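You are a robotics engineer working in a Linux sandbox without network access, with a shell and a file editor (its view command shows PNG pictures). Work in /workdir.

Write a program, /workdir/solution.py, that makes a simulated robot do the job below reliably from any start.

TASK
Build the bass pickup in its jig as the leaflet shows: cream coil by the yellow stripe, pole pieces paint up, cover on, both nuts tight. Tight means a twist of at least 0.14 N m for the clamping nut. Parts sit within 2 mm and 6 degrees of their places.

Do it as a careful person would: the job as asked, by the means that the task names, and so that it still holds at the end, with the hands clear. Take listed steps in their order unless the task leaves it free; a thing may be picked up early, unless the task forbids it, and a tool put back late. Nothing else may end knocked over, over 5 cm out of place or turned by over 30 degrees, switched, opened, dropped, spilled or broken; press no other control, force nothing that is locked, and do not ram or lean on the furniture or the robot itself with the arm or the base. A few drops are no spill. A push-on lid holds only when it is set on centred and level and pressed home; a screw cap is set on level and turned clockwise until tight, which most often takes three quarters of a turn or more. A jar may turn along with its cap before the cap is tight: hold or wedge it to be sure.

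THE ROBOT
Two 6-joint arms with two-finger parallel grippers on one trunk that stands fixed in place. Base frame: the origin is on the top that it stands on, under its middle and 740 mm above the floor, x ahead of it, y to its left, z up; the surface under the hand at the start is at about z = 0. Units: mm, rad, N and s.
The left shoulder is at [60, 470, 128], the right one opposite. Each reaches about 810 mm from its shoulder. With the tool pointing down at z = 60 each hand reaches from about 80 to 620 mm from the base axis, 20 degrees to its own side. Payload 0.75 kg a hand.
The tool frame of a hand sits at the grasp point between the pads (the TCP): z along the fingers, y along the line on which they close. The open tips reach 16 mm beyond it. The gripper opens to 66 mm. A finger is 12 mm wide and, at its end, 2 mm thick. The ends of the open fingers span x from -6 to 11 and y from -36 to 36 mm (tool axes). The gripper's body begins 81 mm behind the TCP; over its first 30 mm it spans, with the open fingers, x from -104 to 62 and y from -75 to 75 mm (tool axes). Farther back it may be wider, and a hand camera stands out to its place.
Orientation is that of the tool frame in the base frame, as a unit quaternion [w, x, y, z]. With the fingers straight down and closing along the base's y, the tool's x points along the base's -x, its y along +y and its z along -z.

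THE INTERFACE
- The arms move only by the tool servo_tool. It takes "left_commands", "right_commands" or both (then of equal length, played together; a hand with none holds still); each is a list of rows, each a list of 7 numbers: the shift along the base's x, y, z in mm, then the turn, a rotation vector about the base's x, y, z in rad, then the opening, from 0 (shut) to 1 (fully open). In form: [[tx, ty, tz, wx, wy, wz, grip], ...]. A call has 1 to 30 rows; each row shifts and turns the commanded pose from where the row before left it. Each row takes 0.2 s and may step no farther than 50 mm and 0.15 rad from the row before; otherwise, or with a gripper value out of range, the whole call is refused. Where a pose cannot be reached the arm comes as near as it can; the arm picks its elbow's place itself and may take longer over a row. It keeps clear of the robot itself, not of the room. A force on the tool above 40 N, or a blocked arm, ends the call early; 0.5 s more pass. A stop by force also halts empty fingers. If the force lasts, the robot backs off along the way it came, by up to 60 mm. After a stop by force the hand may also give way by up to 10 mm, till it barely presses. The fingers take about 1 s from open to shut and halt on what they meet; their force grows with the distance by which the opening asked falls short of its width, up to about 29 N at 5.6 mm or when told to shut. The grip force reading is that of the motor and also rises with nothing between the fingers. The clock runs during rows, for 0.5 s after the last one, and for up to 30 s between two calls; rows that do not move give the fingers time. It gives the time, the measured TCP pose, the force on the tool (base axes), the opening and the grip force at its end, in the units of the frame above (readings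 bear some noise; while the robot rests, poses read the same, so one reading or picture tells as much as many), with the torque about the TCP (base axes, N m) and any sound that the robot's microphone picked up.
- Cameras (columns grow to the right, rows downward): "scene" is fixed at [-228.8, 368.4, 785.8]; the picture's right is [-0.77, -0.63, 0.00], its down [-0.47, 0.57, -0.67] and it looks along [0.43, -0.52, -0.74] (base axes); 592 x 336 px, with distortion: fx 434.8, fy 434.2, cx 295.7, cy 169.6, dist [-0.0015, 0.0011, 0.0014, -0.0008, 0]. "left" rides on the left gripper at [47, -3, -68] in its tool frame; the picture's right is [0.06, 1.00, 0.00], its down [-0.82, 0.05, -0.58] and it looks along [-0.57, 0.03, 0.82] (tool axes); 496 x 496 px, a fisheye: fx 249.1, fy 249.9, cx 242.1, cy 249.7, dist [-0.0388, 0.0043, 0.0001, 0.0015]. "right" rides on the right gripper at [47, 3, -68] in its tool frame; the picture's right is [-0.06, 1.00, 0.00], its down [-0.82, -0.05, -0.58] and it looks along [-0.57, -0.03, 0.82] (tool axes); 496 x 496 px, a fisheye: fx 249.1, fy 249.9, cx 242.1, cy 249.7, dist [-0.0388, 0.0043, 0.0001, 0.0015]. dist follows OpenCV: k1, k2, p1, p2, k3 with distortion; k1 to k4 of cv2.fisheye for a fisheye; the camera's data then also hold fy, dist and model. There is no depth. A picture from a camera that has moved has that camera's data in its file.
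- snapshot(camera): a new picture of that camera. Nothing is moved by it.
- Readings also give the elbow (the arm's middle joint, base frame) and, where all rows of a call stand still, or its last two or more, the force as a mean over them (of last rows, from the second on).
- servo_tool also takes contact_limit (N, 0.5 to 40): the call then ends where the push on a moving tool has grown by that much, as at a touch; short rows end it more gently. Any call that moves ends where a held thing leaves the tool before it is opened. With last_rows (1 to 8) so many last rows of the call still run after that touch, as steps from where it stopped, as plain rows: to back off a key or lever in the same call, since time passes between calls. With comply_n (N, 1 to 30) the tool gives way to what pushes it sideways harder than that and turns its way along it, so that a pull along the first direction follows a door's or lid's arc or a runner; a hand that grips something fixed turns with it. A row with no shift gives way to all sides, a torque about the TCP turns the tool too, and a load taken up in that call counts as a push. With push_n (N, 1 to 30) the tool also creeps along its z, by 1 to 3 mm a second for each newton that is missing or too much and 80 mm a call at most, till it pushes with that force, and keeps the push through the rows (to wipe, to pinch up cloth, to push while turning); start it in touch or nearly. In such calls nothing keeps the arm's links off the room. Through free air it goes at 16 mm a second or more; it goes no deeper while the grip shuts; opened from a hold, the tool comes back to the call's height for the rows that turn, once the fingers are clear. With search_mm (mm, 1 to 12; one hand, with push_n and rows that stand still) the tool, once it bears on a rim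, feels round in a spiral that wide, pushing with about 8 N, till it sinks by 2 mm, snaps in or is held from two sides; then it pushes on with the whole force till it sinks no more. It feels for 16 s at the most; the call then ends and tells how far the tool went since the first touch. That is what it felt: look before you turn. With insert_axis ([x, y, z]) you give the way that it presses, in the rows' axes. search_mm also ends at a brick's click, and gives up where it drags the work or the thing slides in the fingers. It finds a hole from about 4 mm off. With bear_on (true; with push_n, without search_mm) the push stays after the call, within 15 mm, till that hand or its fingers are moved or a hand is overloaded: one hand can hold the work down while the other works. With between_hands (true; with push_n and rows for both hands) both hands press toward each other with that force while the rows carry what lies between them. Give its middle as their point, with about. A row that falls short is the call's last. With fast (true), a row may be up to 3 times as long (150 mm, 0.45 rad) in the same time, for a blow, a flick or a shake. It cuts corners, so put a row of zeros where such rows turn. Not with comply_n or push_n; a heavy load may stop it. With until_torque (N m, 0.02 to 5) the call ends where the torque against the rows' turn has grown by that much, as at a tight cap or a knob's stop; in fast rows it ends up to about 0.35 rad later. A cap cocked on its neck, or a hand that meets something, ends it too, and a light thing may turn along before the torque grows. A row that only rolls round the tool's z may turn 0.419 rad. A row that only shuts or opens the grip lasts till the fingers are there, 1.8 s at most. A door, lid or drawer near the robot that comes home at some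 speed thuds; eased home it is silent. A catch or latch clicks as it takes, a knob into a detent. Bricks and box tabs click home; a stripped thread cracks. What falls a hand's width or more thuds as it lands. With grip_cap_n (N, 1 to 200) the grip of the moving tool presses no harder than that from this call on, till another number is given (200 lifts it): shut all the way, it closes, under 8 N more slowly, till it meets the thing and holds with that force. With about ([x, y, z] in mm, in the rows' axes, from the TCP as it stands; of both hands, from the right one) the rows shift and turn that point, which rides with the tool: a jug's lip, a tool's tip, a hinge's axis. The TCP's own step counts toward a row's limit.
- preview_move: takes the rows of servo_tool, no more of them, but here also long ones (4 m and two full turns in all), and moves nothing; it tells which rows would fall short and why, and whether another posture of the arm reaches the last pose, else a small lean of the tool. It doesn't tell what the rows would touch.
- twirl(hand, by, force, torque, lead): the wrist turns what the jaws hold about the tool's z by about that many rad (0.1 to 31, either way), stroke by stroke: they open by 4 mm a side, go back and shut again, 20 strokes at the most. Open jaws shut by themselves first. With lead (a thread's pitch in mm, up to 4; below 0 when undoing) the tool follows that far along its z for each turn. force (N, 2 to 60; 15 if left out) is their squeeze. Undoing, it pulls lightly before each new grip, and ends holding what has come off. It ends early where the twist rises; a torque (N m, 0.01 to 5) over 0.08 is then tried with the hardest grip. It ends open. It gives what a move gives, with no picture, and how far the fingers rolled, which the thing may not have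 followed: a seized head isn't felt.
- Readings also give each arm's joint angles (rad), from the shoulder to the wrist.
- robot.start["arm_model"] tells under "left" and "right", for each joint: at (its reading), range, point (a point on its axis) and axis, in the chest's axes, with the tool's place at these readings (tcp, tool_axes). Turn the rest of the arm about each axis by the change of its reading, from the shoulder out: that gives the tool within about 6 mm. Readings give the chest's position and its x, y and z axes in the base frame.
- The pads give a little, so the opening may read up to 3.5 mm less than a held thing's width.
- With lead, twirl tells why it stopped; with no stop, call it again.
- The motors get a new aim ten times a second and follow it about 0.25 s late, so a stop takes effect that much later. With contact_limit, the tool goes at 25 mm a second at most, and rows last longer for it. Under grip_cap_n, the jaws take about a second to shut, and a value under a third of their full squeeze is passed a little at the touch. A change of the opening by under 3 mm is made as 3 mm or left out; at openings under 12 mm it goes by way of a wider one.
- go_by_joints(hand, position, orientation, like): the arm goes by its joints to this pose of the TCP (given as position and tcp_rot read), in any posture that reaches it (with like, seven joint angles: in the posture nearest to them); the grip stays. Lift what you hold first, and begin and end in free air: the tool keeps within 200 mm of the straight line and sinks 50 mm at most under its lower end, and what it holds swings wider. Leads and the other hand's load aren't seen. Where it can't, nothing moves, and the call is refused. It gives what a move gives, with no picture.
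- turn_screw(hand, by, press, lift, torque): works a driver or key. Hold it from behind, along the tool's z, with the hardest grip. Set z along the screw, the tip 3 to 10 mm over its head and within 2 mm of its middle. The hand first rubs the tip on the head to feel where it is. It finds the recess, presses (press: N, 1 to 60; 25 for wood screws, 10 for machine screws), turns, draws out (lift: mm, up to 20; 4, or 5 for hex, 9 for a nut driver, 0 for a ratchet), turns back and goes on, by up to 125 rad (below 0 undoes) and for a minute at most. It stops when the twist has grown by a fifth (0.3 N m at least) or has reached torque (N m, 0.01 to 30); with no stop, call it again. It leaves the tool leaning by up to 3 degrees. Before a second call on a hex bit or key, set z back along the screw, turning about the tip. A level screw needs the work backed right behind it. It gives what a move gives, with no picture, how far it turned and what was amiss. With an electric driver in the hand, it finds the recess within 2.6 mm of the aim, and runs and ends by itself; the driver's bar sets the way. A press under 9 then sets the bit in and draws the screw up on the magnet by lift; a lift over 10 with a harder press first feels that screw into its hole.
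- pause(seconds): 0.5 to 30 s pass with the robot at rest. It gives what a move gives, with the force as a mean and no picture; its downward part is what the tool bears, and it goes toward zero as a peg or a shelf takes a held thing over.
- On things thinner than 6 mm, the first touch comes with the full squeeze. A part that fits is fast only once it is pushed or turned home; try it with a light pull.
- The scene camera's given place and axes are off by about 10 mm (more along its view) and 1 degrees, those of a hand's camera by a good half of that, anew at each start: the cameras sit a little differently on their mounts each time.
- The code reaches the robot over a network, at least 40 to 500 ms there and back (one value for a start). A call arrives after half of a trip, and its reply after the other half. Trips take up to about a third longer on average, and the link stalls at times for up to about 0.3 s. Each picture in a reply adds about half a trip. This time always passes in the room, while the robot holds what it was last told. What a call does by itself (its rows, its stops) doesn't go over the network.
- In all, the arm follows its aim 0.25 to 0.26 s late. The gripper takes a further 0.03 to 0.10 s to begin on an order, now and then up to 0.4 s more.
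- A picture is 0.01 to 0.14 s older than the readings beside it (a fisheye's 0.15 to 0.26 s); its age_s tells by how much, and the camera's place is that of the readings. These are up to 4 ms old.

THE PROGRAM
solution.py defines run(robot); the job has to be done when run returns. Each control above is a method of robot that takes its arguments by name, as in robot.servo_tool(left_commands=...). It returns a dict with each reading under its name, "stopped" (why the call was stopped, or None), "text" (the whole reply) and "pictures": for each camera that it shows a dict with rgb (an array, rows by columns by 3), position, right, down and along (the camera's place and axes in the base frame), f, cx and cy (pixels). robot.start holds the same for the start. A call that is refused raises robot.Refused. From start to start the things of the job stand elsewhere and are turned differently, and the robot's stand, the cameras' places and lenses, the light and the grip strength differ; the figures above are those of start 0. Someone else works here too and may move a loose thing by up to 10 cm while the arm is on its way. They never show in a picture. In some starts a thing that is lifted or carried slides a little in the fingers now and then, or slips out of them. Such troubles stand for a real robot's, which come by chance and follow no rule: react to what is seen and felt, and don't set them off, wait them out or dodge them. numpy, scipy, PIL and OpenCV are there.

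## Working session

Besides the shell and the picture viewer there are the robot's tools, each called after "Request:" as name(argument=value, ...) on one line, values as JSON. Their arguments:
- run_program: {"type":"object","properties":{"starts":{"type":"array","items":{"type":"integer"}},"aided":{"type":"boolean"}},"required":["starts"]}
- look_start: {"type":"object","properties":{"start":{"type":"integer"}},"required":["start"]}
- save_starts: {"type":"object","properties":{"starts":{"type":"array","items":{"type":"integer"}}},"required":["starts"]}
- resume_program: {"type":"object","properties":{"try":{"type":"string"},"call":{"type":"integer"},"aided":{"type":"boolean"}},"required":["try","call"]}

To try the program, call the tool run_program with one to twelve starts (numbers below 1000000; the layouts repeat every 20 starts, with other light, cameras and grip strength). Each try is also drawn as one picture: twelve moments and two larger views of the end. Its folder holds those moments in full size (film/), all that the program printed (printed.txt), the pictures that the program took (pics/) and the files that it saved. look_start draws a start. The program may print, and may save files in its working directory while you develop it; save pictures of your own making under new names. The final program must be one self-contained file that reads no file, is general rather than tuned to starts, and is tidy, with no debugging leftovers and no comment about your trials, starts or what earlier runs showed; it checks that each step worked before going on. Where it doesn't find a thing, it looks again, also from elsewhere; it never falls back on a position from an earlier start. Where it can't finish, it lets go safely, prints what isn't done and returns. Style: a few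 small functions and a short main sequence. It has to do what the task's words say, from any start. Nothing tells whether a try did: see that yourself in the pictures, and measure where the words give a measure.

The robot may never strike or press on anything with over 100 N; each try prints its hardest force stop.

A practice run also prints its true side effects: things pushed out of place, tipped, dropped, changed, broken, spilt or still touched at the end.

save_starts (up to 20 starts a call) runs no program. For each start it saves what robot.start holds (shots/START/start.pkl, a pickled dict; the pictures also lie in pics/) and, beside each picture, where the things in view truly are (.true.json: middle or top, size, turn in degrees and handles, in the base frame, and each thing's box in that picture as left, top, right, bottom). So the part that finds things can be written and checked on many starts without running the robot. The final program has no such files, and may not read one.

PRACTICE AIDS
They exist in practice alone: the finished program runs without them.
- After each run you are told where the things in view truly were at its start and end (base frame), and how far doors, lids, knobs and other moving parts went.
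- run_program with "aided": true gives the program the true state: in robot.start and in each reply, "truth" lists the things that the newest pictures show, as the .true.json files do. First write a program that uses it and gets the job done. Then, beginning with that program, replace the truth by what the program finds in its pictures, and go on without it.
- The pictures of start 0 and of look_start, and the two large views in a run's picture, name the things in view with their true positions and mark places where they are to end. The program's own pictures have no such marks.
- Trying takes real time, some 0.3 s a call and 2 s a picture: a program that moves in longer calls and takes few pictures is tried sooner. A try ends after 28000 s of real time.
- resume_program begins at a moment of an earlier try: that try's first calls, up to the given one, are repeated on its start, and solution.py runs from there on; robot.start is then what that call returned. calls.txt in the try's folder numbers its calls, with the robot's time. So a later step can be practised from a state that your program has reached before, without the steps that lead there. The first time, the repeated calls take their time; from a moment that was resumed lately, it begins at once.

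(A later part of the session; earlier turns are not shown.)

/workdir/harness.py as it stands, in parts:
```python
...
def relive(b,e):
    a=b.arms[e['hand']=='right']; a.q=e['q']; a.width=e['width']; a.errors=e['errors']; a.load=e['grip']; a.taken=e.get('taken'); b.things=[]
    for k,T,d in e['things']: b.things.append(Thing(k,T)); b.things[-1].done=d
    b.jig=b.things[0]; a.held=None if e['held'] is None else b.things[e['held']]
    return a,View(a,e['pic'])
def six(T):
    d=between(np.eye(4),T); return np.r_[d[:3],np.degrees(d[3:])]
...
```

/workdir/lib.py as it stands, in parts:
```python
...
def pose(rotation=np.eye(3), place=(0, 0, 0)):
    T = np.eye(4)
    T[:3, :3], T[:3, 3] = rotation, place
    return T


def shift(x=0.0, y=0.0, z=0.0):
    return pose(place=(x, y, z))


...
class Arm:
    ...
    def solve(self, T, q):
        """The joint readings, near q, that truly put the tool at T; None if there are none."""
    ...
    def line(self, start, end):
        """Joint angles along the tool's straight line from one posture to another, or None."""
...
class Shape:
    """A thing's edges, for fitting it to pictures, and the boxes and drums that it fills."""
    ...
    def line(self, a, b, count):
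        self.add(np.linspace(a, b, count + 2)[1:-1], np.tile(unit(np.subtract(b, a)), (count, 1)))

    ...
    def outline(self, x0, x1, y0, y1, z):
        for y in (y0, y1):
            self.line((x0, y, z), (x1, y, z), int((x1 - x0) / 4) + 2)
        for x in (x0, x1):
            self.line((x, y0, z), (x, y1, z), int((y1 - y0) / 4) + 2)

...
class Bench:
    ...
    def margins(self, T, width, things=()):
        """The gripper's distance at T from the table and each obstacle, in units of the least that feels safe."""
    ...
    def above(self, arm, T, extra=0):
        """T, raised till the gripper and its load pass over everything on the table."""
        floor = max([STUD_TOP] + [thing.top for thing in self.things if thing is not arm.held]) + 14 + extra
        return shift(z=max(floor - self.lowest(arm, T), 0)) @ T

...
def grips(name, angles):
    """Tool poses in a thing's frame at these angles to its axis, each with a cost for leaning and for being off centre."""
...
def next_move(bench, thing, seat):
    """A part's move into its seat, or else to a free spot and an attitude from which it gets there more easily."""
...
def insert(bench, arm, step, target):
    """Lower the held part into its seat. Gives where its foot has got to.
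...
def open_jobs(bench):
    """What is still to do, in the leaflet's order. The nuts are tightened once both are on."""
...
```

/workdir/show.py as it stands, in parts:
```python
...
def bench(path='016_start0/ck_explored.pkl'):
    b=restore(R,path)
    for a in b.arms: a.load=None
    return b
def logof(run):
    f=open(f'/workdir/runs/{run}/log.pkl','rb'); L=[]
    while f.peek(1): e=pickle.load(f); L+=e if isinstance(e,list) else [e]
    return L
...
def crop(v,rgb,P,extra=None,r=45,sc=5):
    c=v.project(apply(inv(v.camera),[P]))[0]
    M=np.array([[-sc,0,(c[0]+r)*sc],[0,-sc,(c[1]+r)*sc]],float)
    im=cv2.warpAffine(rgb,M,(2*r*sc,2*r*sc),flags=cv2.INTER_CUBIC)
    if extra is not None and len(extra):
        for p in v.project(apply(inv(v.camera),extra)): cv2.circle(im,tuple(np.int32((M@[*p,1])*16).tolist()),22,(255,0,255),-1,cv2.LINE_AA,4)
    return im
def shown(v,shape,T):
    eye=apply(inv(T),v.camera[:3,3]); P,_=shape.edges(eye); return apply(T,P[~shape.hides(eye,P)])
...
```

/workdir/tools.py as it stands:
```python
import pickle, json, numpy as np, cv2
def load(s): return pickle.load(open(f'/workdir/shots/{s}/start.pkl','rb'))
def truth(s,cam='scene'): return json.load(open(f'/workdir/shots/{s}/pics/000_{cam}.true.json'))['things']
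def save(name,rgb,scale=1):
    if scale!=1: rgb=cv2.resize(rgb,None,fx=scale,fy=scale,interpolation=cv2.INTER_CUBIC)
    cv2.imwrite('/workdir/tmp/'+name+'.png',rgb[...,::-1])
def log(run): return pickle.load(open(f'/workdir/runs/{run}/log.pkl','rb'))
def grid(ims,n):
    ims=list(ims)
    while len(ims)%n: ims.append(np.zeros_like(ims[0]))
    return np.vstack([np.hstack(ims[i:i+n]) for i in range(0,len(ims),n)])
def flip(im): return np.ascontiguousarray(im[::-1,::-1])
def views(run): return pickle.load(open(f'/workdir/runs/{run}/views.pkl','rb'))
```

View /workdir/runs/065_start7/film.png

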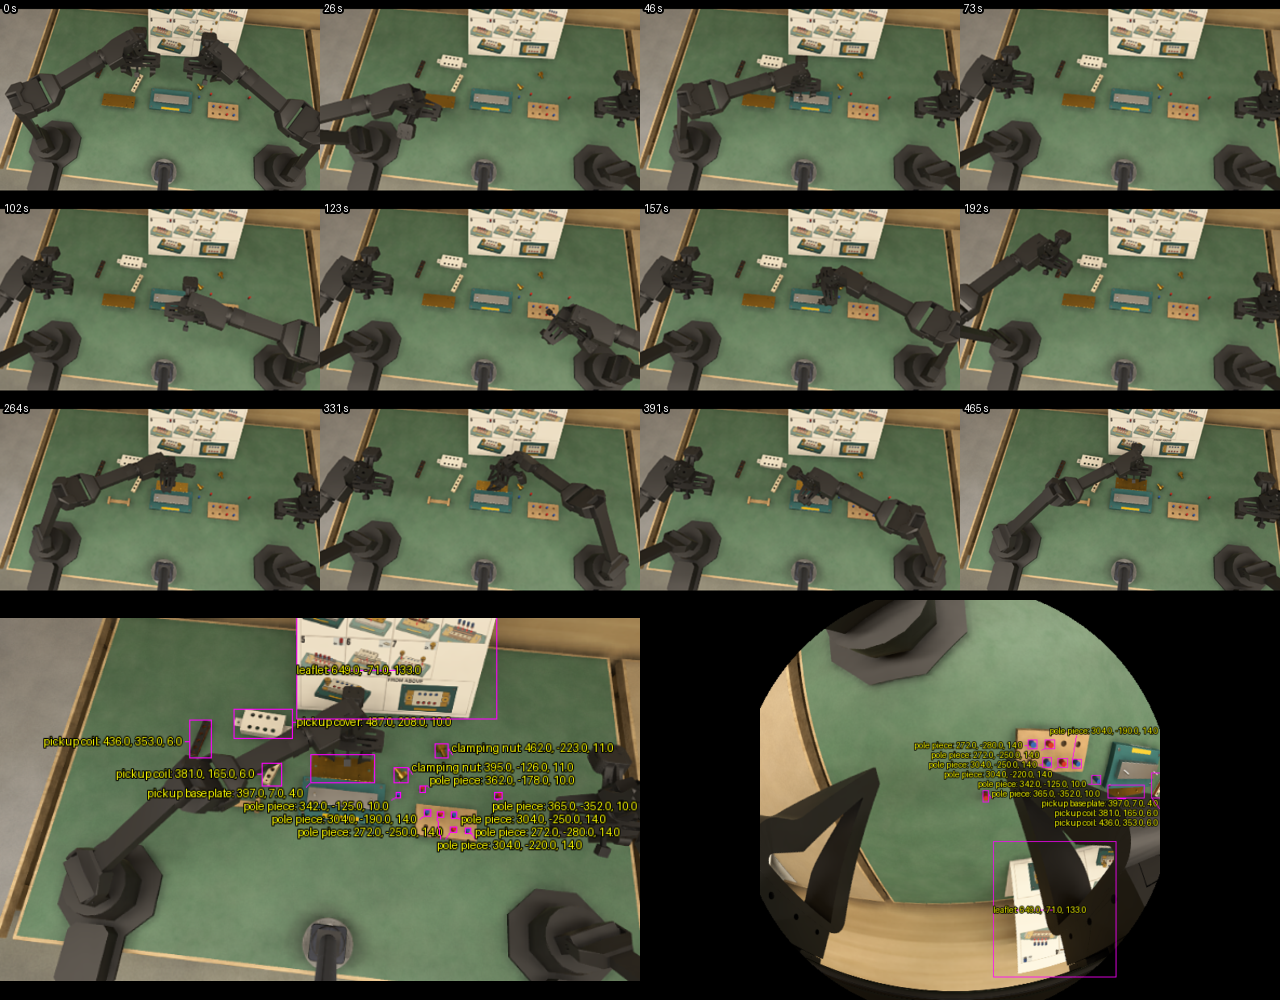

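```bash
cd /workdir && cat > tmp/t7.py <<'E'
import sys; sys.path.insert(0,'/workdir')
from show import *
b=bench('065_start7/ck_t222.pkl')
a=b.working
print(a.hand, a.q, a.range.T, a.tool, a.opening, a.width)
T=b.above(a,a.tool); print(T)
for dz in range(0,60,5): print(dz, a.solve(shift(z=dz)@a.tool,a.q))
print(a.reply['text'])
E
python tmp/t7.py; python show.py 065_start7 40,41,42,49,50,51
```

```text
left [ 0.94  1.08  0.5  -0.05  1.58  0.87] [[-3.05 -1.82  0.03 -3.05 -1.83 -3.05]
 [ 3.05  1.22  3.11  3.05  2.2   3.05]] [[ -1.     0.01   0.   421.34]
 [  0.01   1.    -0.     0.29]
 [ -0.    -0.    -1.    17.95]
 [  0.     0.     0.     1.  ]] 0 0.0
[[ -1.     0.01   0.   421.34]
 [  0.01   1.    -0.     0.29]
 [ -0.    -0.    -1.    75.02]
 [  0.     0.     0.     1.  ]]
0 [ 0.94  1.08  0.5  -0.05  1.58  0.87]
5 [ 0.94  1.08  0.48 -0.05  1.59  0.87]
10 [ 0.94  1.08  0.46 -0.05  1.61  0.87]
15 [ 0.94  1.08  0.44 -0.05  1.63  0.87]
20 [ 0.94  1.09  0.41 -0.05  1.65  0.87]
25 [ 0.94  1.09  0.38 -0.05  1.67  0.87]
30 [ 0.94  1.1   0.35 -0.05  1.7   0.87]
35 None
40 None
45 None
50 None
55 None
time: 450.9
left_position: [417.6, -0.4, 17.2]
left_tcp_rot: [0.017, 0.032, 0.999, 0.018]
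left_ft_force: [-15.9, 20.0, 3.1]
left_mean force: [-15.52, 19.31, 2.65]
left_ft_torque: [-0.22, -0.05, 0.0]
left_gripper_width: 0.0
left_finger_force: 24.5
left_joint angles: [0.937, 1.077, 0.0, 0.497, -0.049, 1.576, 0.871]
left_elbow: [233.0, 234.1, 218.0]
right_position: [221.7, -402.0, 219.5]
right_tcp_rot: [-0.023, 0.015, 1.0, 0.002]
right_ft_force: [1.9, 1.6, -0.5]
right_mean force: [1.42, 1.01, -0.37]
right_ft_torque: [0.04, -0.06, -0.01]
right_gripper_width: 65.9
right_finger_force: 0.1
right_joint angles: [0.374, -0.586, 0.0, 2.129, 0.021, 1.639, 0.403]
right_elbow: [-47.9, -511.9, 411.0]
left joints allow a turn about the tool's z of: [3.84, -2.094]
chest position: [-0.2, -0.0, 127.9]
chest axes: [[1.0, 0.0, 0.0001], [0.0, 1.0, 0.0], [-0.0001, 0.0, 1.0]]
```

```bash
cd /workdir && grep -v "^ \[\|   round\|   flat\|  lower\|filled\|  lined\|^jig\|^base\|   off\|checkpoint s" runs/065_start1/log.txt | cut -c1-200 | awk '/CHAOS blue/{f=1} f' | grep -v STOCK | head -90
```

```text
CHAOS blue [ 363.66 -111.88   95.14]
TROUBLE chaos: dropped blue
checkpoint t268 call 268
[58] seated blue 0.37 14 [ 0.  -0.2  0.3  0.   0.  -0. ]
[59] seated blue 0.14 6 [ 0.1  0.1  2.1 -0.   0.   0. ]
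[60] seated blue 0.77 23 [-0.6  0.2 -5.4 -0.  -0.   0. ]
FETCH blue right 5.6 [ 226.94 -331.81   14.01] [ 0. -0.  1.] to [286.97 -43.46  30.  ] lean 0
[61] track blue 0.67 43 [-1.4  0.8  0.1 -0.  -0.   0. ]
[62] track blue 0.82 53 [-0.1 -0.   0.2 -0.  -0.   0. ]
[63] load blue 0.76 65 [ 0.4 -0.   0.   0.   0.   0. ]
[64] load blue 0.69 59 [ 0.4  0.   0.  -0.   0.   0. ]
  dip [-0.67 -0.18 -3.08] [-2.1 -4.5  2.3]
[65] seated blue 0.94 34 [-0.4 -0.3 -0.6  0.  -0.  -0. ]
FETCH blue right 46.3 [ 347.61 -108.27    4.22] [-1.    0.07 -0.  ] to [ 410.   -230.      4.55] lean 0
[71] track blue 0.90 77 [-0.  -0.1  0.2 -0.8 -0.  -0. ]
[72] track blue 0.72 62 [-0.1 -0.1 -0.1  1.  -0.   0. ]
CHAOS blue [ 350.01 -107.88   82.93]
TROUBLE chaos: dropped blue
checkpoint t357 call 357
[77] seated blue 0.42 16 [ 0.  -0.3 -0.1  0.   0.   0. ]
[78] seated blue 0.15 6 [ 0.1  0.   1.5 -0.   0.   0. ]
[79] seated blue 0.57 17 [-0.8  0.1 -4.9 -0.  -0.1  0. ]
FETCH blue right 46.9 [ 347.47 -107.88    4.36] [-1.    0.06  0.  ] to [ 365.   -231.34    4.55] lean 0
[84] track blue 0.82 66 [-0.1 -0.1  0.1  0.2 -0.  -0. ]
[85] track blue 0.86 68 [-0.1 -0.5 -0.1 -0.4 -0.  -0. ]
[86] load blue 0.76 60 [ 0.2 -0.  -0.   0.  -0.  -0. ]
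FETCH blue right 46.5 [ 370.26 -239.67    4.05] [ 0.51 -0.86 -0.  ] to [ 410.   -270.      4.55] lean 0
[91] track blue 0.91 78 [-0.   0.3  0.3  1.3 -0.   0. ]
[92] track blue 0.69 59 [-0.1 -0.1  0.  -0.7 -0.  -0. ]
[93] load blue 0.81 70 [-1.5 -0.   0.   0.  -0.   0. ]
FETCH blue right 46.4 [ 410.28 -279.52    4.15] [ 0.01 -1.   -0.  ] to [ 410.   -270.      4.55] lean 0
[98] track blue 0.84 72 [-0.   0.4  0.1 -0.3 -0.  -0. ]
[99] track blue 0.60 52 [-0.1 -0.   0.   0.4 -0.   0. ]
[100] load blue 0.79 68 [-2.6 -0.  -0.   0.  -0.  -0. ]
FETCH blue right 46.4 [ 411.54 -278.87    3.97] [ 0.01 -1.   -0.  ] to [ 410.   -270.      4.55] lean 0
[105] track blue 0.80 69 [-0.  -0.2  0.2 -0.1 -0.  -0. ]
[106] track blue 0.69 59 [-0.1  0.3 -0.3  0.1 -0.   0. ]
[107] load blue 0.79 68 [-2.5 -0.  -0.   0.  -0.   0. ]
FETCH blue right 46.4 [ 411.35 -278.74    4.04] [-0.01 -1.   -0.  ] to [ 410.   -270.      4.55] lean 0
[112] track blue 0.76 65 [-0.1 -0.1  0.2 -1.3 -0.  -0. ]
[113] track blue 0.60 52 [-0.   0.1 -0.2  0.1  0.   0. ]
[114] load blue 0.77 66 [-1.1 -0.   0.   0.  -0.   0. ]
TROUBLE the blue part could not be brought into a good position
checkpoint t567 call 567
[119] seated blue 0.45 17 [-0.  -0.2 -0.1  0.   0.   0. ]
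[120] seated blue 0.25 10 [-0.   0.1  1.8 -0.  -0.  -0. ]
[121] seated blue 0.70 21 [-0.7  0.1 -4.6 -0.  -0.1  0. ]
FETCH blue right 46.7 [ 411.07 -279.21    4.11] [ 0.02 -1.   -0.  ] to [ 365.   -231.34    4.55] lean 0
[126] track blue 0.74 59 [-0.   0.1 -0.2  0.8 -0.   0. ]
[127] track blue 0.78 62 [-0.   0.4 -0.3  0.6 -0.  -0. ]
[128] load blue 0.77 61 [ 0. -0. -0.  0. -0. -0.]
FETCH blue right 46.6 [ 370.72 -239.55    4.01] [ 0.51 -0.86 -0.  ] to [ 370.   -270.      4.55] lean 0
[133] track blue 0.94 81 [-0.1  0.3  0.1  0.1 -0.   0. ]
[134] track blue 0.65 56 [-0.   0.  -0.2 -0.4 -0.  -0. ]
[135] load blue 0.84 72 [-1.4 -0.   0.   0.  -0.   0. ]
FETCH blue right 46.4 [ 370.64 -279.31    4.1 ] [-0.02 -1.   -0.  ] to [ 370.   -270.      4.55] lean 0
[140] track blue 0.85 73 [-0.  -0.5  0.1 -2.2 -0.  -0. ]
[141] track blue 0.67 58 [-0.   0.2 -0.1  0.  -0.  -0. ]
CHAOS blue [ 371.16 -276.66   82.54]
TROUBLE chaos: dropped blue
checkpoint t697 call 697
[146] seated blue 0.34 13 [ 0.  -0.1  0.2  0.   0.  -0. ]
[147] seated blue 0.20 8 [ 0.1 -0.   1.   0.   0.   0. ]
[148] seated blue 0.25 10 [-0.4 -0.2  0.8  0.  -0.  -0. ]
FETCH blue right 46.8 [ 371.01 -278.19    4.22] [-0. -1. -0.] to [ 365.   -231.34    4.55] lean 0
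[153] track blue 0.78 62 [-0.  -0.8  0.  -2.5 -0.  -0. ]
[154] track blue 0.82 66 [-0.1  1.  -0.1  2.  -0.   0. ]
[155] load blue 0.72 57 [ 0.4 -0.  -0.   0.  -0.   0. ]
FETCH blue right 46.6 [ 370.21 -240.12    4.11] [ 0.51 -0.86 -0.  ] to [ 410.   -310.      4.55] lean 0
[160] track blue 0.90 77 [-0.   0.1  0.1  0.2 -0.   0. ]
[161] track blue 0.77 66 [-0.1  0.4 -0.4  0.  -0.  -0. ]
[162] load blue 0.74 64 [-0.7 -0.   0.   0.   0.   0. ]
FETCH blue right 46.5 [ 409.93 -319.83    3.94] [ 0.01 -1.   -0.  ] to [ 410.   -310.      4.55] lean 0
[167] track blue 0.79 68 [-0.   0.3  0.1  0.4 -0.   0. ]
[168] track blue 0.71 61 [-0.1 -0.2 -0.4 -0.9 -0.  -0. ]
[169] load blue 0.78 67 [-0.7  0.   0.   0.   0.   0. ]
FETCH blue right 46.5 [ 410.19 -320.06    4.  ] [ 0.01 -1.   -0.  ] to [ 410.   -310.      4.55] lean 0
[174] track blue 0.79 68 [-0.   0.2  0.3 -0.4 -0.  -0. ]
[175] track blue 0.57 49 [-0.   0.2 -0.4  1.  -0.   0. ]
[176] load blue 0.77 66 [-0.9 -0.   0.   0.  -0.   0. ]
FETCH blue right 46.5 [ 411.42 -319.31    3.88] [-0. -1. -0.] to [ 410.   -310.      4.55] lean 0
[181] track blue 0.71 61 [-0.   0.1  0.1 -0.2 -0.  -0. ]
[182] track blue 0.63 54 [-0.  -0.1  0.2 -0.9 -0.  -0. ]
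[183] load blue 0.83 71 [-3.1 -0.  -0.   0.  -0.   0. ]
TROUBLE the blue part could not be brought into a good position
checkpoint t908 call 908
[202] seated blue 0.32 12 [ 0.  -0.2  0.2  0.   0.  -0. ]
[203] seated blue 0.33 13 [ 0.   0.1  1.4 -0.   0.  -0. ]
[204] seated blue 0.47 15 [-0.6  0.1 -4.8 -0.  -0.   0. ]
FETCH blue right 46.7 [ 409.99 -319.06    4.08] [ 0.01 -1.   -0.  ] to [ 365.   -231.34    4.55] lean 0
```

```bash
cd /workdir && grep  "FETCH\|TROUBLE\|CHAOS\|DRAG\|checkpoint t" runs/065_start3/log.txt | cut -c1-200 | head -90
```

```text
FETCH plate left 6.9 [ 81.04 184.49  15.  ] [0. 0. 1.] to [110.11 -50.6   28.  ] lean 0
TROUBLE stopped in row 4 (left hand): the held thing left the tool; the commanded pose is now the measured one
checkpoint t93 call 93
FETCH plate left 16.9 [ 85.5  183.09  15.  ] [0. 0. 1.] to [110.11 -50.6   28.  ] lean 0
FETCH cream right 8.7 [255.11 -27.25   6.  ] [0. 0. 1.] to [ 93.61 -50.53  30.  ] lean 15
TROUBLE stopped in row 4 (right hand): the held thing left the tool; the commanded pose is now the measured one
checkpoint t177 call 177
FETCH cream right 8.7 [246.43 -91.3    6.  ] [0. 0. 1.] to [ 93.61 -50.53  30.  ] lean 15
FETCH black left 7.9 [187.62 282.12   6.  ] [0. 0. 1.] to [126.61 -50.66  30.  ] lean 0
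TROUBLE stopped in row 7 (left hand): the held thing left the tool; the commanded pose is now the measured one
checkpoint t261 call 261
FETCH black left 10.1 [123.9  181.34   6.  ] [0. 0. 1.] to [126.61 -50.66  30.  ] lean 0
FETCH blue right 6.7 [ 144.57 -288.26    9.97] [0. 0. 1.] to [126.5  -79.16  30.  ] lean 10
FETCH blue right 6.9 [  68.54 -270.34   14.03] [-0.  0.  1.] to [126.57 -60.16  30.  ] lean 10
CHAOS blue [ 100.95 -163.35   93.83]
TROUBLE chaos: dropped blue
checkpoint t370 call 370
FETCH blue right 10.4 [ 167.72 -371.62    9.97] [-0. -0.  1.] to [126.57 -60.16  30.  ] lean 20
CHAOS blue [ 167.24 -311.32   93.24]
TROUBLE chaos: dropped blue
checkpoint t415 call 415
FETCH blue right 14.8 [ -12.75 -359.77    9.95] [0. 0. 1.] to [126.57 -60.16  30.  ] lean 20
FETCH blue right 48.3 [  84.74 -166.96    4.58] [-1.    0.07  0.  ] to [ 245.   -311.34    4.55] lean 0
FETCH blue right 46.6 [ 251.38 -318.26    4.05] [ 0.51 -0.86 -0.  ] to [ 245.   -311.34    4.55] lean 0
FETCH blue right 46.6 [ 250.46 -319.66    4.12] [ 0.51 -0.86 -0.  ] to [ 245.   -311.34    4.55] lean 0
FETCH blue right 46.6 [ 250.99 -318.7     4.14] [ 0.5  -0.87 -0.  ] to [ 245.   -311.34    4.55] lean 0
FETCH blue right 46.6 [ 249.8  -319.28    4.18] [ 0.51 -0.86 -0.  ] to [ 245.   -311.34    4.55] lean 0
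TROUBLE the blue part could not be brought into a good position
checkpoint t667 call 667
FETCH blue right 46.7 [ 251.33 -318.92    4.  ] [ 0.51 -0.86 -0.  ] to [ 245.   -311.34    4.55] lean 0
FETCH blue right 46.7 [ 250.12 -319.43    4.18] [ 0.51 -0.86 -0.  ] to [ 245.   -311.34    4.55] lean 0
FETCH blue right 46.7 [ 251.07 -319.01    4.01] [ 0.51 -0.86 -0.  ] to [ 245.   -311.34    4.55] lean 0
FETCH blue right 46.7 [ 251.77 -319.57    4.18] [ 0.5  -0.87 -0.  ] to [ 245.   -311.34    4.55] lean 0
CHAOS blue [ 251.17 -316.87   82.53]
TROUBLE chaos: dropped blue
checkpoint t832 call 832
FETCH blue right 48.9 [ 250.87 -317.73    4.24] [ 0.5  -0.86 -0.  ] to [ 245.   -311.34    4.55] lean 20
FETCH blue right 57.1 [ 251.08 -319.82    4.02] [ 0.51 -0.86 -0.  ] to [ 245.   -311.34    4.55] lean 0
FETCH blue right 49.0 [ 250.77 -319.      4.02] [ 0.52 -0.85 -0.  ] to [ 245.   -311.34    4.55] lean 20
FETCH blue right 48.9 [ 250.41 -319.      3.96] [ 0.51 -0.86 -0.  ] to [ 245.   -311.34    4.55] lean 20
FETCH blue right 57.1 [ 251.06 -320.37    3.96] [ 0.53 -0.85 -0.  ] to [ 245.   -311.34    4.55] lean 0
TROUBLE the blue part could not be brought into a good position
checkpoint t1049 call 1049
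FETCH blue right 49.0 [ 250.07 -318.71    4.12] [ 0.51 -0.86 -0.  ] to [ 245.   -311.34    4.55] lean 20
FETCH blue right 59.0 [ 250.68 -320.13    4.18] [ 0.5  -0.86 -0.  ] to [ 245.   -311.34    4.55] lean 20
FETCH blue right 59.0 [ 250.66 -319.66    4.03] [ 0.51 -0.86 -0.  ] to [ 245.   -311.34    4.55] lean 20
CHAOS blue [ 250.13 -318.52   61.49]
TROUBLE chaos: dropped blue
checkpoint t1184 call 1184
FETCH blue right 60.2 [ 212.99 -315.18    4.15] [ 0.41 -0.91 -0.  ] to [ 250.   -170.      4.55] lean 0
FETCH blue right 30.8 [ 250.08 -159.85    4.46] [0.01 1.   0.  ] to [ 250. -320.    0.] lean 50
FETCH blue right 5.3 [ 250.14 -318.61   10.  ] [0. 0. 1.] to [126.65 -41.16  30.  ] lean 0
FETCH blue right 54.9 [ 143.07 -302.37    4.4 ] [-0.77  0.63 -0.  ] to [ 245.   -311.34    4.55] lean 20
FETCH blue right 46.6 [ 250.03 -319.1     4.11] [ 0.51 -0.86 -0.  ] to [ 245.   -311.34    4.55] lean 0
FETCH blue right 46.6 [ 250.34 -320.53    4.11] [ 0.51 -0.86 -0.  ] to [ 245.   -311.34    4.55] lean 0
CHAOS blue [ 250.88 -325.06   79.99]
TROUBLE chaos: dropped blue
checkpoint t1488 call 1488
FETCH blue right 46.8 [ 261.73 -304.01    4.18] [ 0.56 -0.83 -0.  ] to [ 245.   -311.34    4.55] lean 0
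FETCH blue right 46.8 [ 250.78 -319.05    4.03] [ 0.52 -0.86 -0.  ] to [ 245.   -311.34    4.55] lean 0
FETCH blue right 46.7 [ 250.47 -319.53    4.22] [ 0.51 -0.86 -0.  ] to [ 245.   -311.34    4.55] lean 0
FETCH blue right 46.7 [ 250.98 -318.17    3.97] [ 0.51 -0.86 -0.  ] to [ 245.   -311.34    4.55] lean 0
FETCH blue right 46.7 [ 250.49 -319.25    4.11] [ 0.5  -0.86 -0.  ] to [ 245.   -311.34    4.55] lean 0
TROUBLE the blue part could not be brought into a good position
checkpoint t1695 call 1695
FETCH blue right 57.1 [ 250.58 -318.47    4.11] [ 0.51 -0.86 -0.  ] to [ 245.   -311.34    4.55] lean 0
FETCH blue right 57.1 [ 251.51 -317.76    4.13] [ 0.51 -0.86 -0.  ] to [ 245.   -311.34    4.55] lean 0
FETCH blue right 57.1 [ 250.32 -318.41    4.1 ] [ 0.51 -0.86 -0.  ] to [ 245.   -311.34    4.55] lean 0
FETCH blue right 57.1 [ 250.66 -318.54    4.21] [ 0.51 -0.86 -0.  ] to [ 245.   -311.34    4.55] lean 0
FETCH blue right 57.1 [ 251.12 -318.42    4.04] [ 0.5  -0.87 -0.  ] to [ 245.   -311.34    4.55] lean 0
TROUBLE the blue part could not be brought into a good position
checkpoint t1900 call 1900
FETCH blue right 58.5 [ 251.2  -318.1     4.13] [ 0.51 -0.86 -0.  ] to [ 250.   -170.      4.55] lean 20
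FETCH blue right 49.7 [ 249.52 -158.2     4.27] [ 0.01  1.   -0.  ] to [ 245.   -311.34    4.55] lean 20
CHAOS blue [ 240.62 -168.27   84.13]
TROUBLE chaos: dropped blue
checkpoint t1998 call 1998
FETCH blue right 5.2 [ 239.49 -176.34    9.97] [-0. -0.  1.] to [126.72 -22.16  30.  ] lean 0
FETCH red right 5.2 [ 247.64 -236.7     9.98] [-0.  0.  1.] to [ 93.5  -79.03  30.  ] lean 0
FETCH red right 6.5 [ -61.42 -235.5     9.94] [0. 0. 1.] to [ 93.57 -60.03  30.  ] lean 0
FETCH red right 7.1 [ 202.03 -301.13    9.99] [-0.  0.  1.] to [ 93.65 -41.03  30.  ] lean 0
FETCH red right 15.4 [ 126.53 -327.22    9.97] [0. 0. 1.] to [ 93.72 -22.03  30.  ] lean 20
FETCH cover left 5.1 [236.45 103.37   9.55] [0. 0. 1.] to [110.11 -50.6   30.  ] lean 0
FETCH nut right 41.0 [ 179.78 -215.75   11.1 ] [-0.43  0.9  -0.  ] to [ 242.5  -307.01   10.8 ] lean 0
FETCH nut right 20.5 [ 251.52 -318.66   10.87] [ 0.51 -0.86  0.  ] to [ 250. -200.    0.] lean 45
CHAOS nut [ 113.07 -270.21   92.88]
TROUBLE chaos: dropped nut
checkpoint t2321 call 2321
FETCH nut right 26.2 [ 179.89 -242.31    9.2 ] [-0.91 -0.31  0.27] to [ 250. -320.    0.] lean 29
TROUBLE stopped in row 5 (right hand): the held thing left the tool; the commanded pose is now the measured one
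```

```bash
cd /workdir && cat > tmp/t1.py <<'E'
import sys; sys.path.insert(0,'/workdir')
from show import *
b=bench('065_start3/ck_t667.pkl'); b.mishaps=[]
t=[t for t in b.things if t.kind=='blue' and not t.upright][0]
step=open_jobs(b)[0][1]
for dz in (0,0.2,0.4,0.55,1):
    P=t.pose.copy(); t.pose=shift(z=dz)@P
    m=next_move(b,t,b.jig.pose@step.seat); print(dz,t.middle,m.cost,m.target[:3,3],m.target[:3,2], [ (round(c,1),b.margins(t.pose@g,16)[0].round(2)) for c,g in grips('pole',(35,50))]); t.pose=P
E
python tmp/t1.py; grep  "FETCH\|TROUBLE\|CHAOS\|DRAG\|checkpoint t\|flat black" runs/065_start5/log.txt | cut -c1-200 | head -70
```

```text
0 [ 142.86 -302.44    4.43] 65.11718483914011 [ 250.   -170.      4.55] [0. 1. 0.] [(0, np.float64(-1.32)), (0, np.float64(0.01))]
0.2 [ 142.86 -302.44    4.63] 64.94922778627236 [ 250.   -170.      4.55] [0. 1. 0.] [(0, np.float64(-1.3)), (0, np.float64(0.11))]
0.4 [ 142.86 -302.44    4.83] 64.77168476981893 [ 250.   -170.      4.55] [0. 1. 0.] [(0, np.float64(-1.28)), (0, np.float64(0.21))]
0.55 [ 142.86 -302.44    4.98] 64.63325920160872 [ 250.   -170.      4.55] [0. 1. 0.] [(0, np.float64(-1.27)), (0, np.float64(0.28))]
1 [ 142.86 -302.44    5.43] 64.19818694774452 [ 250.   -170.      4.55] [0. 1. 0.] [(0, np.float64(-1.23)), (0, np.float64(0.51))]
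   flat black coil 1.0 0.0 [199.7  157.92   1.02] [[ -1.    -0.05   0.01 199.7 ]
   flat black coil 1.06 0.87 [140.21 322.43   0.  ] [[  0.41  -0.91   0.   140.21]
FETCH plate left 2.9 [127.17 183.66  15.  ] [0. 0. 1.] to [161.84 -50.27  28.  ] lean 15
FETCH cream left 5.5 [199.38 158.51   6.  ] [0. 0. 1.] to [145.34 -50.59  30.  ] lean 15
CHAOS cream [151.7  -21.94  78.26]
TROUBLE chaos: dropped cream
checkpoint t136 call 136
FETCH cream right 5.1 [145.66 -23.06  36.15] [-0. -0.  1.] to [145.34 -50.59  30.  ] lean 0
FETCH black left 10.9 [140.21 322.43   6.  ] [0. 0. 1.] to [178.33 -49.95  30.  ] lean 15
CHAOS black [157.44 206.87 103.08]
TROUBLE chaos: dropped black
checkpoint t230 call 230
[48] [49] [50] [51]    flat black coil 0.92 0.98 [142.47 211.43   5.29] [[  0.29   0.95   0.12 142.47]
   flat black coil 0.92 0.98 [142.49 211.37   5.26] [[ -0.29  -0.95   0.12 142.49]
   flat black coil 0.21 0.97 [118.31 390.41   4.07] [[ -0.58  -0.78  -0.21 118.31]
   flat black coil 0.14 0.97 [110.67 390.2    1.65] [[ -0.63  -0.77  -0.11 110.67]
   flat black coil on edge 0.38 0.0 [144.15 211.52  12.42] [[  0.3    0.95   0.12 144.15]
   flat black coil on edge 0.12 0.08 [162.97 217.91   0.  ] [[ -0.33  -0.94   0.   162.97]
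   flat black coil on edge 0.16 0.0 [120.99 399.69  -7.24] [[ -0.69  -0.72  -0.04 120.99]
   flat black coil on edge 0.15 0.0 [112.7  387.53  -4.38] [[ -0.65  -0.76  -0.06 112.7 ]
   flat black coil 0.89 0.8 [141.93 211.63   5.04] [[ -0.28  -0.95   0.13 141.93]
   flat black coil 0.56 0.45 [133.44 404.66  -9.75] [[ -0.58  -0.69  -0.43 133.44]
   flat black coil 0.27 0.98 [ 132.95 -400.64    0.  ] [[  -0.62    0.78    0.    132.95]
   flat black coil 0.38 0.98 [146.02 459.75   0.  ] [[  1.    -0.04   0.   146.02]
   flat black coil on edge 0.12 0.0 [141.65 210.75   0.  ] [[ -0.32  -0.95   0.   141.65]
   flat black coil on edge 0.27 0.0 [125.08 399.09   0.  ] [[ -0.72  -0.7    0.   125.08]
   flat black coil on edge 0.27 0.0 [ 139.22 -399.45    0.  ] [[  -0.7     0.72    0.    139.22]
   flat black coil on edge 0.35 0.0 [150.03 465.35  -7.73] [[  1.    -0.     0.   150.03]
TROUBLE no black part is in sight
checkpoint t295 call 295
[67] [68] [69] [70]    flat black coil 0.12 0.82 [ 39.03 -22.91   0.  ] [[  0.97   0.25   0.    39.03]
   flat black coil 0.19 0.97 [25.21 23.01  0.  ] [[ 0.67 -0.74  0.   25.21]
   flat black coil 0.19 0.86 [33.56 12.24  0.  ] [[ 0.87 -0.49  0.   33.56]
   flat black coil 0.19 0.92 [36.32 -1.83  0.  ] [[-0.99  0.14  0.   36.32]
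   flat black coil on edge 0.12 0.0 [ 39.76 -24.05   0.  ] [[  0.94   0.35   0.    39.76]
   flat black coil on edge 0.18 0.0 [29.33 18.23 16.67] [[ 0.73 -0.63 -0.28 29.33]
   flat black coil on edge 0.12 0.0 [32.25  6.4   0.  ] [[ 0.89 -0.45  0.   32.25]
   flat black coil on edge 0.12 0.0 [37.9  -3.52  0.  ] [[-0.97  0.24  0.   37.9 ]
   flat black coil 0.89 0.82 [141.74 211.15   5.19] [[ -0.29  -0.95   0.12 141.74]
   flat black coil 0.59 0.96 [ 55.14 360.6   -2.58] [[ -0.02  -1.    -0.02  55.14]
   flat black coil 0.12 0.98 [114.7  396.71   0.  ] [[  0.66   0.75   0.   114.7 ]
   flat black coil 0.88 0.82 [141.74 211.13   5.17] [[  0.29   0.95   0.12 141.74]
   flat black coil on edge 0.31 0.0 [142.72 209.63   0.  ] [[ -0.22  -0.97   0.   142.72]
   flat black coil on edge 0.63 0.0 [ 51.89 367.68 -13.81] [[ -0.02  -1.     0.01  51.89]
   flat black coil on edge 0.27 0.0 [122.03 394.76   0.  ] [[  0.72   0.69   0.   122.03]
   flat black coil on edge 0.3 0.03 [156.04 210.38   0.  ] [[  0.32   0.95   0.   156.04]
TROUBLE no black part is in sight
checkpoint t362 call 362
[86] [87] [88] [89]    flat black coil 0.12 0.82 [39.01 -9.76  0.  ] [[ 1.    0.03  0.   39.01]
   flat black coil 0.12 0.84 [37.24 -0.77  0.  ] [[-0.98  0.19  0.   37.24]
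   flat black coil 0.12 0.97 [36.91  8.87  0.  ] [[ 0.88 -0.47  0.   36.91]
   flat black coil 0.18 0.75 [45.21 -2.04  0.  ] [[ 0.95 -0.31  0.   45.21]
   flat black coil on edge 0.12 0.0 [43.61 -9.88  0.  ] [[ 1.    0.02  0.   43.61]
   flat black coil on edge 0.12 0.0 [32.13  1.02  0.  ] [[-0.93  0.36  0.   32.13]
   flat black coil on edge 0.12 0.0 [33.03  6.03  0.  ] [[ 0.89 -0.45  0.   33.03]
   flat black coil on edge 0.12 0.0 [47.57 -3.26  0.  ] [[ 0.99 -0.13  0.   47.57]
   flat black coil 0.84 0.82 [142.09 211.01   5.07] [[ -0.29  -0.95   0.11 142.09]
   flat black coil 0.37 0.96 [38.35  0.55  0.  ] [[ 0.98  0.21  0.   38.35]
   flat black coil 0.37 0.96 [ 37.22 -14.01   0.  ] [[  0.94   0.33   0.    37.22]
   flat black coil 0.26 0.93 [40.86  9.08  0.  ] [[-1.   -0.02  0.   40.86]
   flat black coil on edge 0.12 0.0 [141.93 210.99   0.  ] [[ -0.31  -0.95   0.   141.93]
   flat black coil on edge 0.12 0.0 [35.51  4.36  0.  ] [[ 0.98  0.2   0.   35.51]
   flat black coil on edge 0.12 0.0 [ 32.39 -10.61   0.  ] [[  0.97   0.25   0.    32.39]
   flat black coil on edge 0.12 0.0 [34.42  8.05  0.  ] [[-0.99 -0.14  0.   34.42]
TROUBLE no black part is in sight
checkpoint t429 call 429
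[105] [106] [107] [108]    flat black coil 0.12 0.92 [40.64 -8.91  0.  ] [[ 1.    0.05  0.   40.64]
   flat black coil 0.12 0.84 [36.81 -6.16  0.  ] [[ 1.   -0.07  0.   36.81]
   flat black coil 0.12 0.62 [46.24  0.07  0.  ] [[ 0.9  -0.44  0.   46.24]
   flat black coil 0.12 0.05 [53.25 -1.91  0.  ] [[-0.98  0.19  0.   53.25]
```

```bash
cd /workdir && python show.py 065_start5 48,49,50,51 && ls runs/065_start5/*.pkl
```

```text
runs/065_start5/ck_explored.pkl
runs/065_start5/ck_s0.pkl
runs/065_start5/ck_s1.pkl
runs/065_start5/ck_t136.pkl
runs/065_start5/ck_t230.pkl
runs/065_start5/ck_t295.pkl
runs/065_start5/ck_t362.pkl
runs/065_start5/ck_t429.pkl
runs/065_start5/ck_t502.pkl
runs/065_start5/ck_t570.pkl
runs/065_start5/ck_t638.pkl
runs/065_start5/log.pkl
```

View /workdir/tmp/s.png

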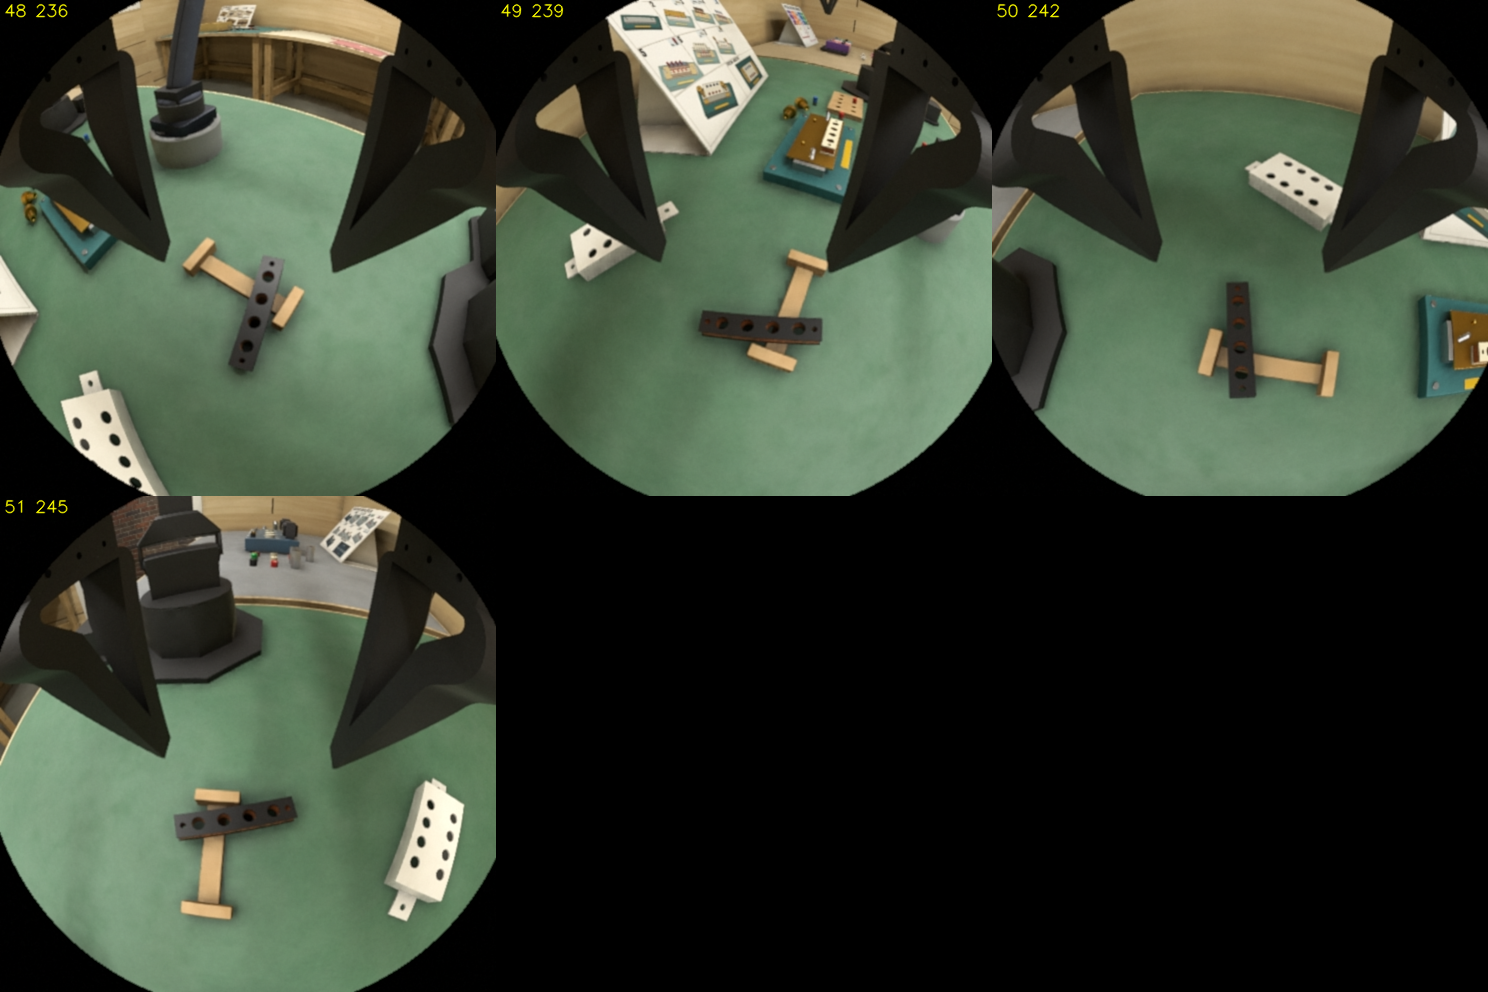

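```bash
cd /workdir && cat > tmp/t5.py <<'E'
import sys; sys.path.insert(0,'/workdir')
from show import *
b=bench('065_start5/ck_t230.pkl'); L=logof('065_start5')
st=[t for t in b.things if t.kind=='stand'][0]
def mk(hx,y0,y1,top,mx,mt):
    s=Shape()
    for e in BOTH:
        s.outline(-hx,hx,min(e*y0,e*y1),max(e*y0,e*y1),top); s.boxes.append(np.array([[-hx,min(e*y0,e*y1),0],[hx,max(e*y0,e*y1),top]]))
        s.line((e*mx,-y0,mt),(e*mx,y0,mt),20)
    s.boxes.append(np.array([[-mx,-y0,0],[mx,y0,mt]]))
    return s
s=mk(18,40,50,14,9,5)
ims=[]
for i in (48,49,50,51):
    a,v=relive(b,L[i]); f=v.fit(s,inv(v.camera)@st.pose,[5,5,.5,.003,.003,.1]); print(f.score,six(inv(st.pose)@v.camera@f.pose))
    ims.append(crop(v,L[i]['pic']['rgb'],st.middle,shown(v,s,v.camera@f.pose),r=90,sc=4))
save('s',grid(ims,2))
E
python tmp/t5.py
```

```text
0.81 [ 1.16  0.1  -0.03  0.01 -0.    0.57]
0.648936170212766 [-0.36  0.38 -0.12  0.02  0.01 -0.64]
0.63 [ 0.79  0.2  -0.18  0.    0.    0.04]
0.6 [ 0.52 -0.03 -0.09 -0.01 -0.    0.39]
```

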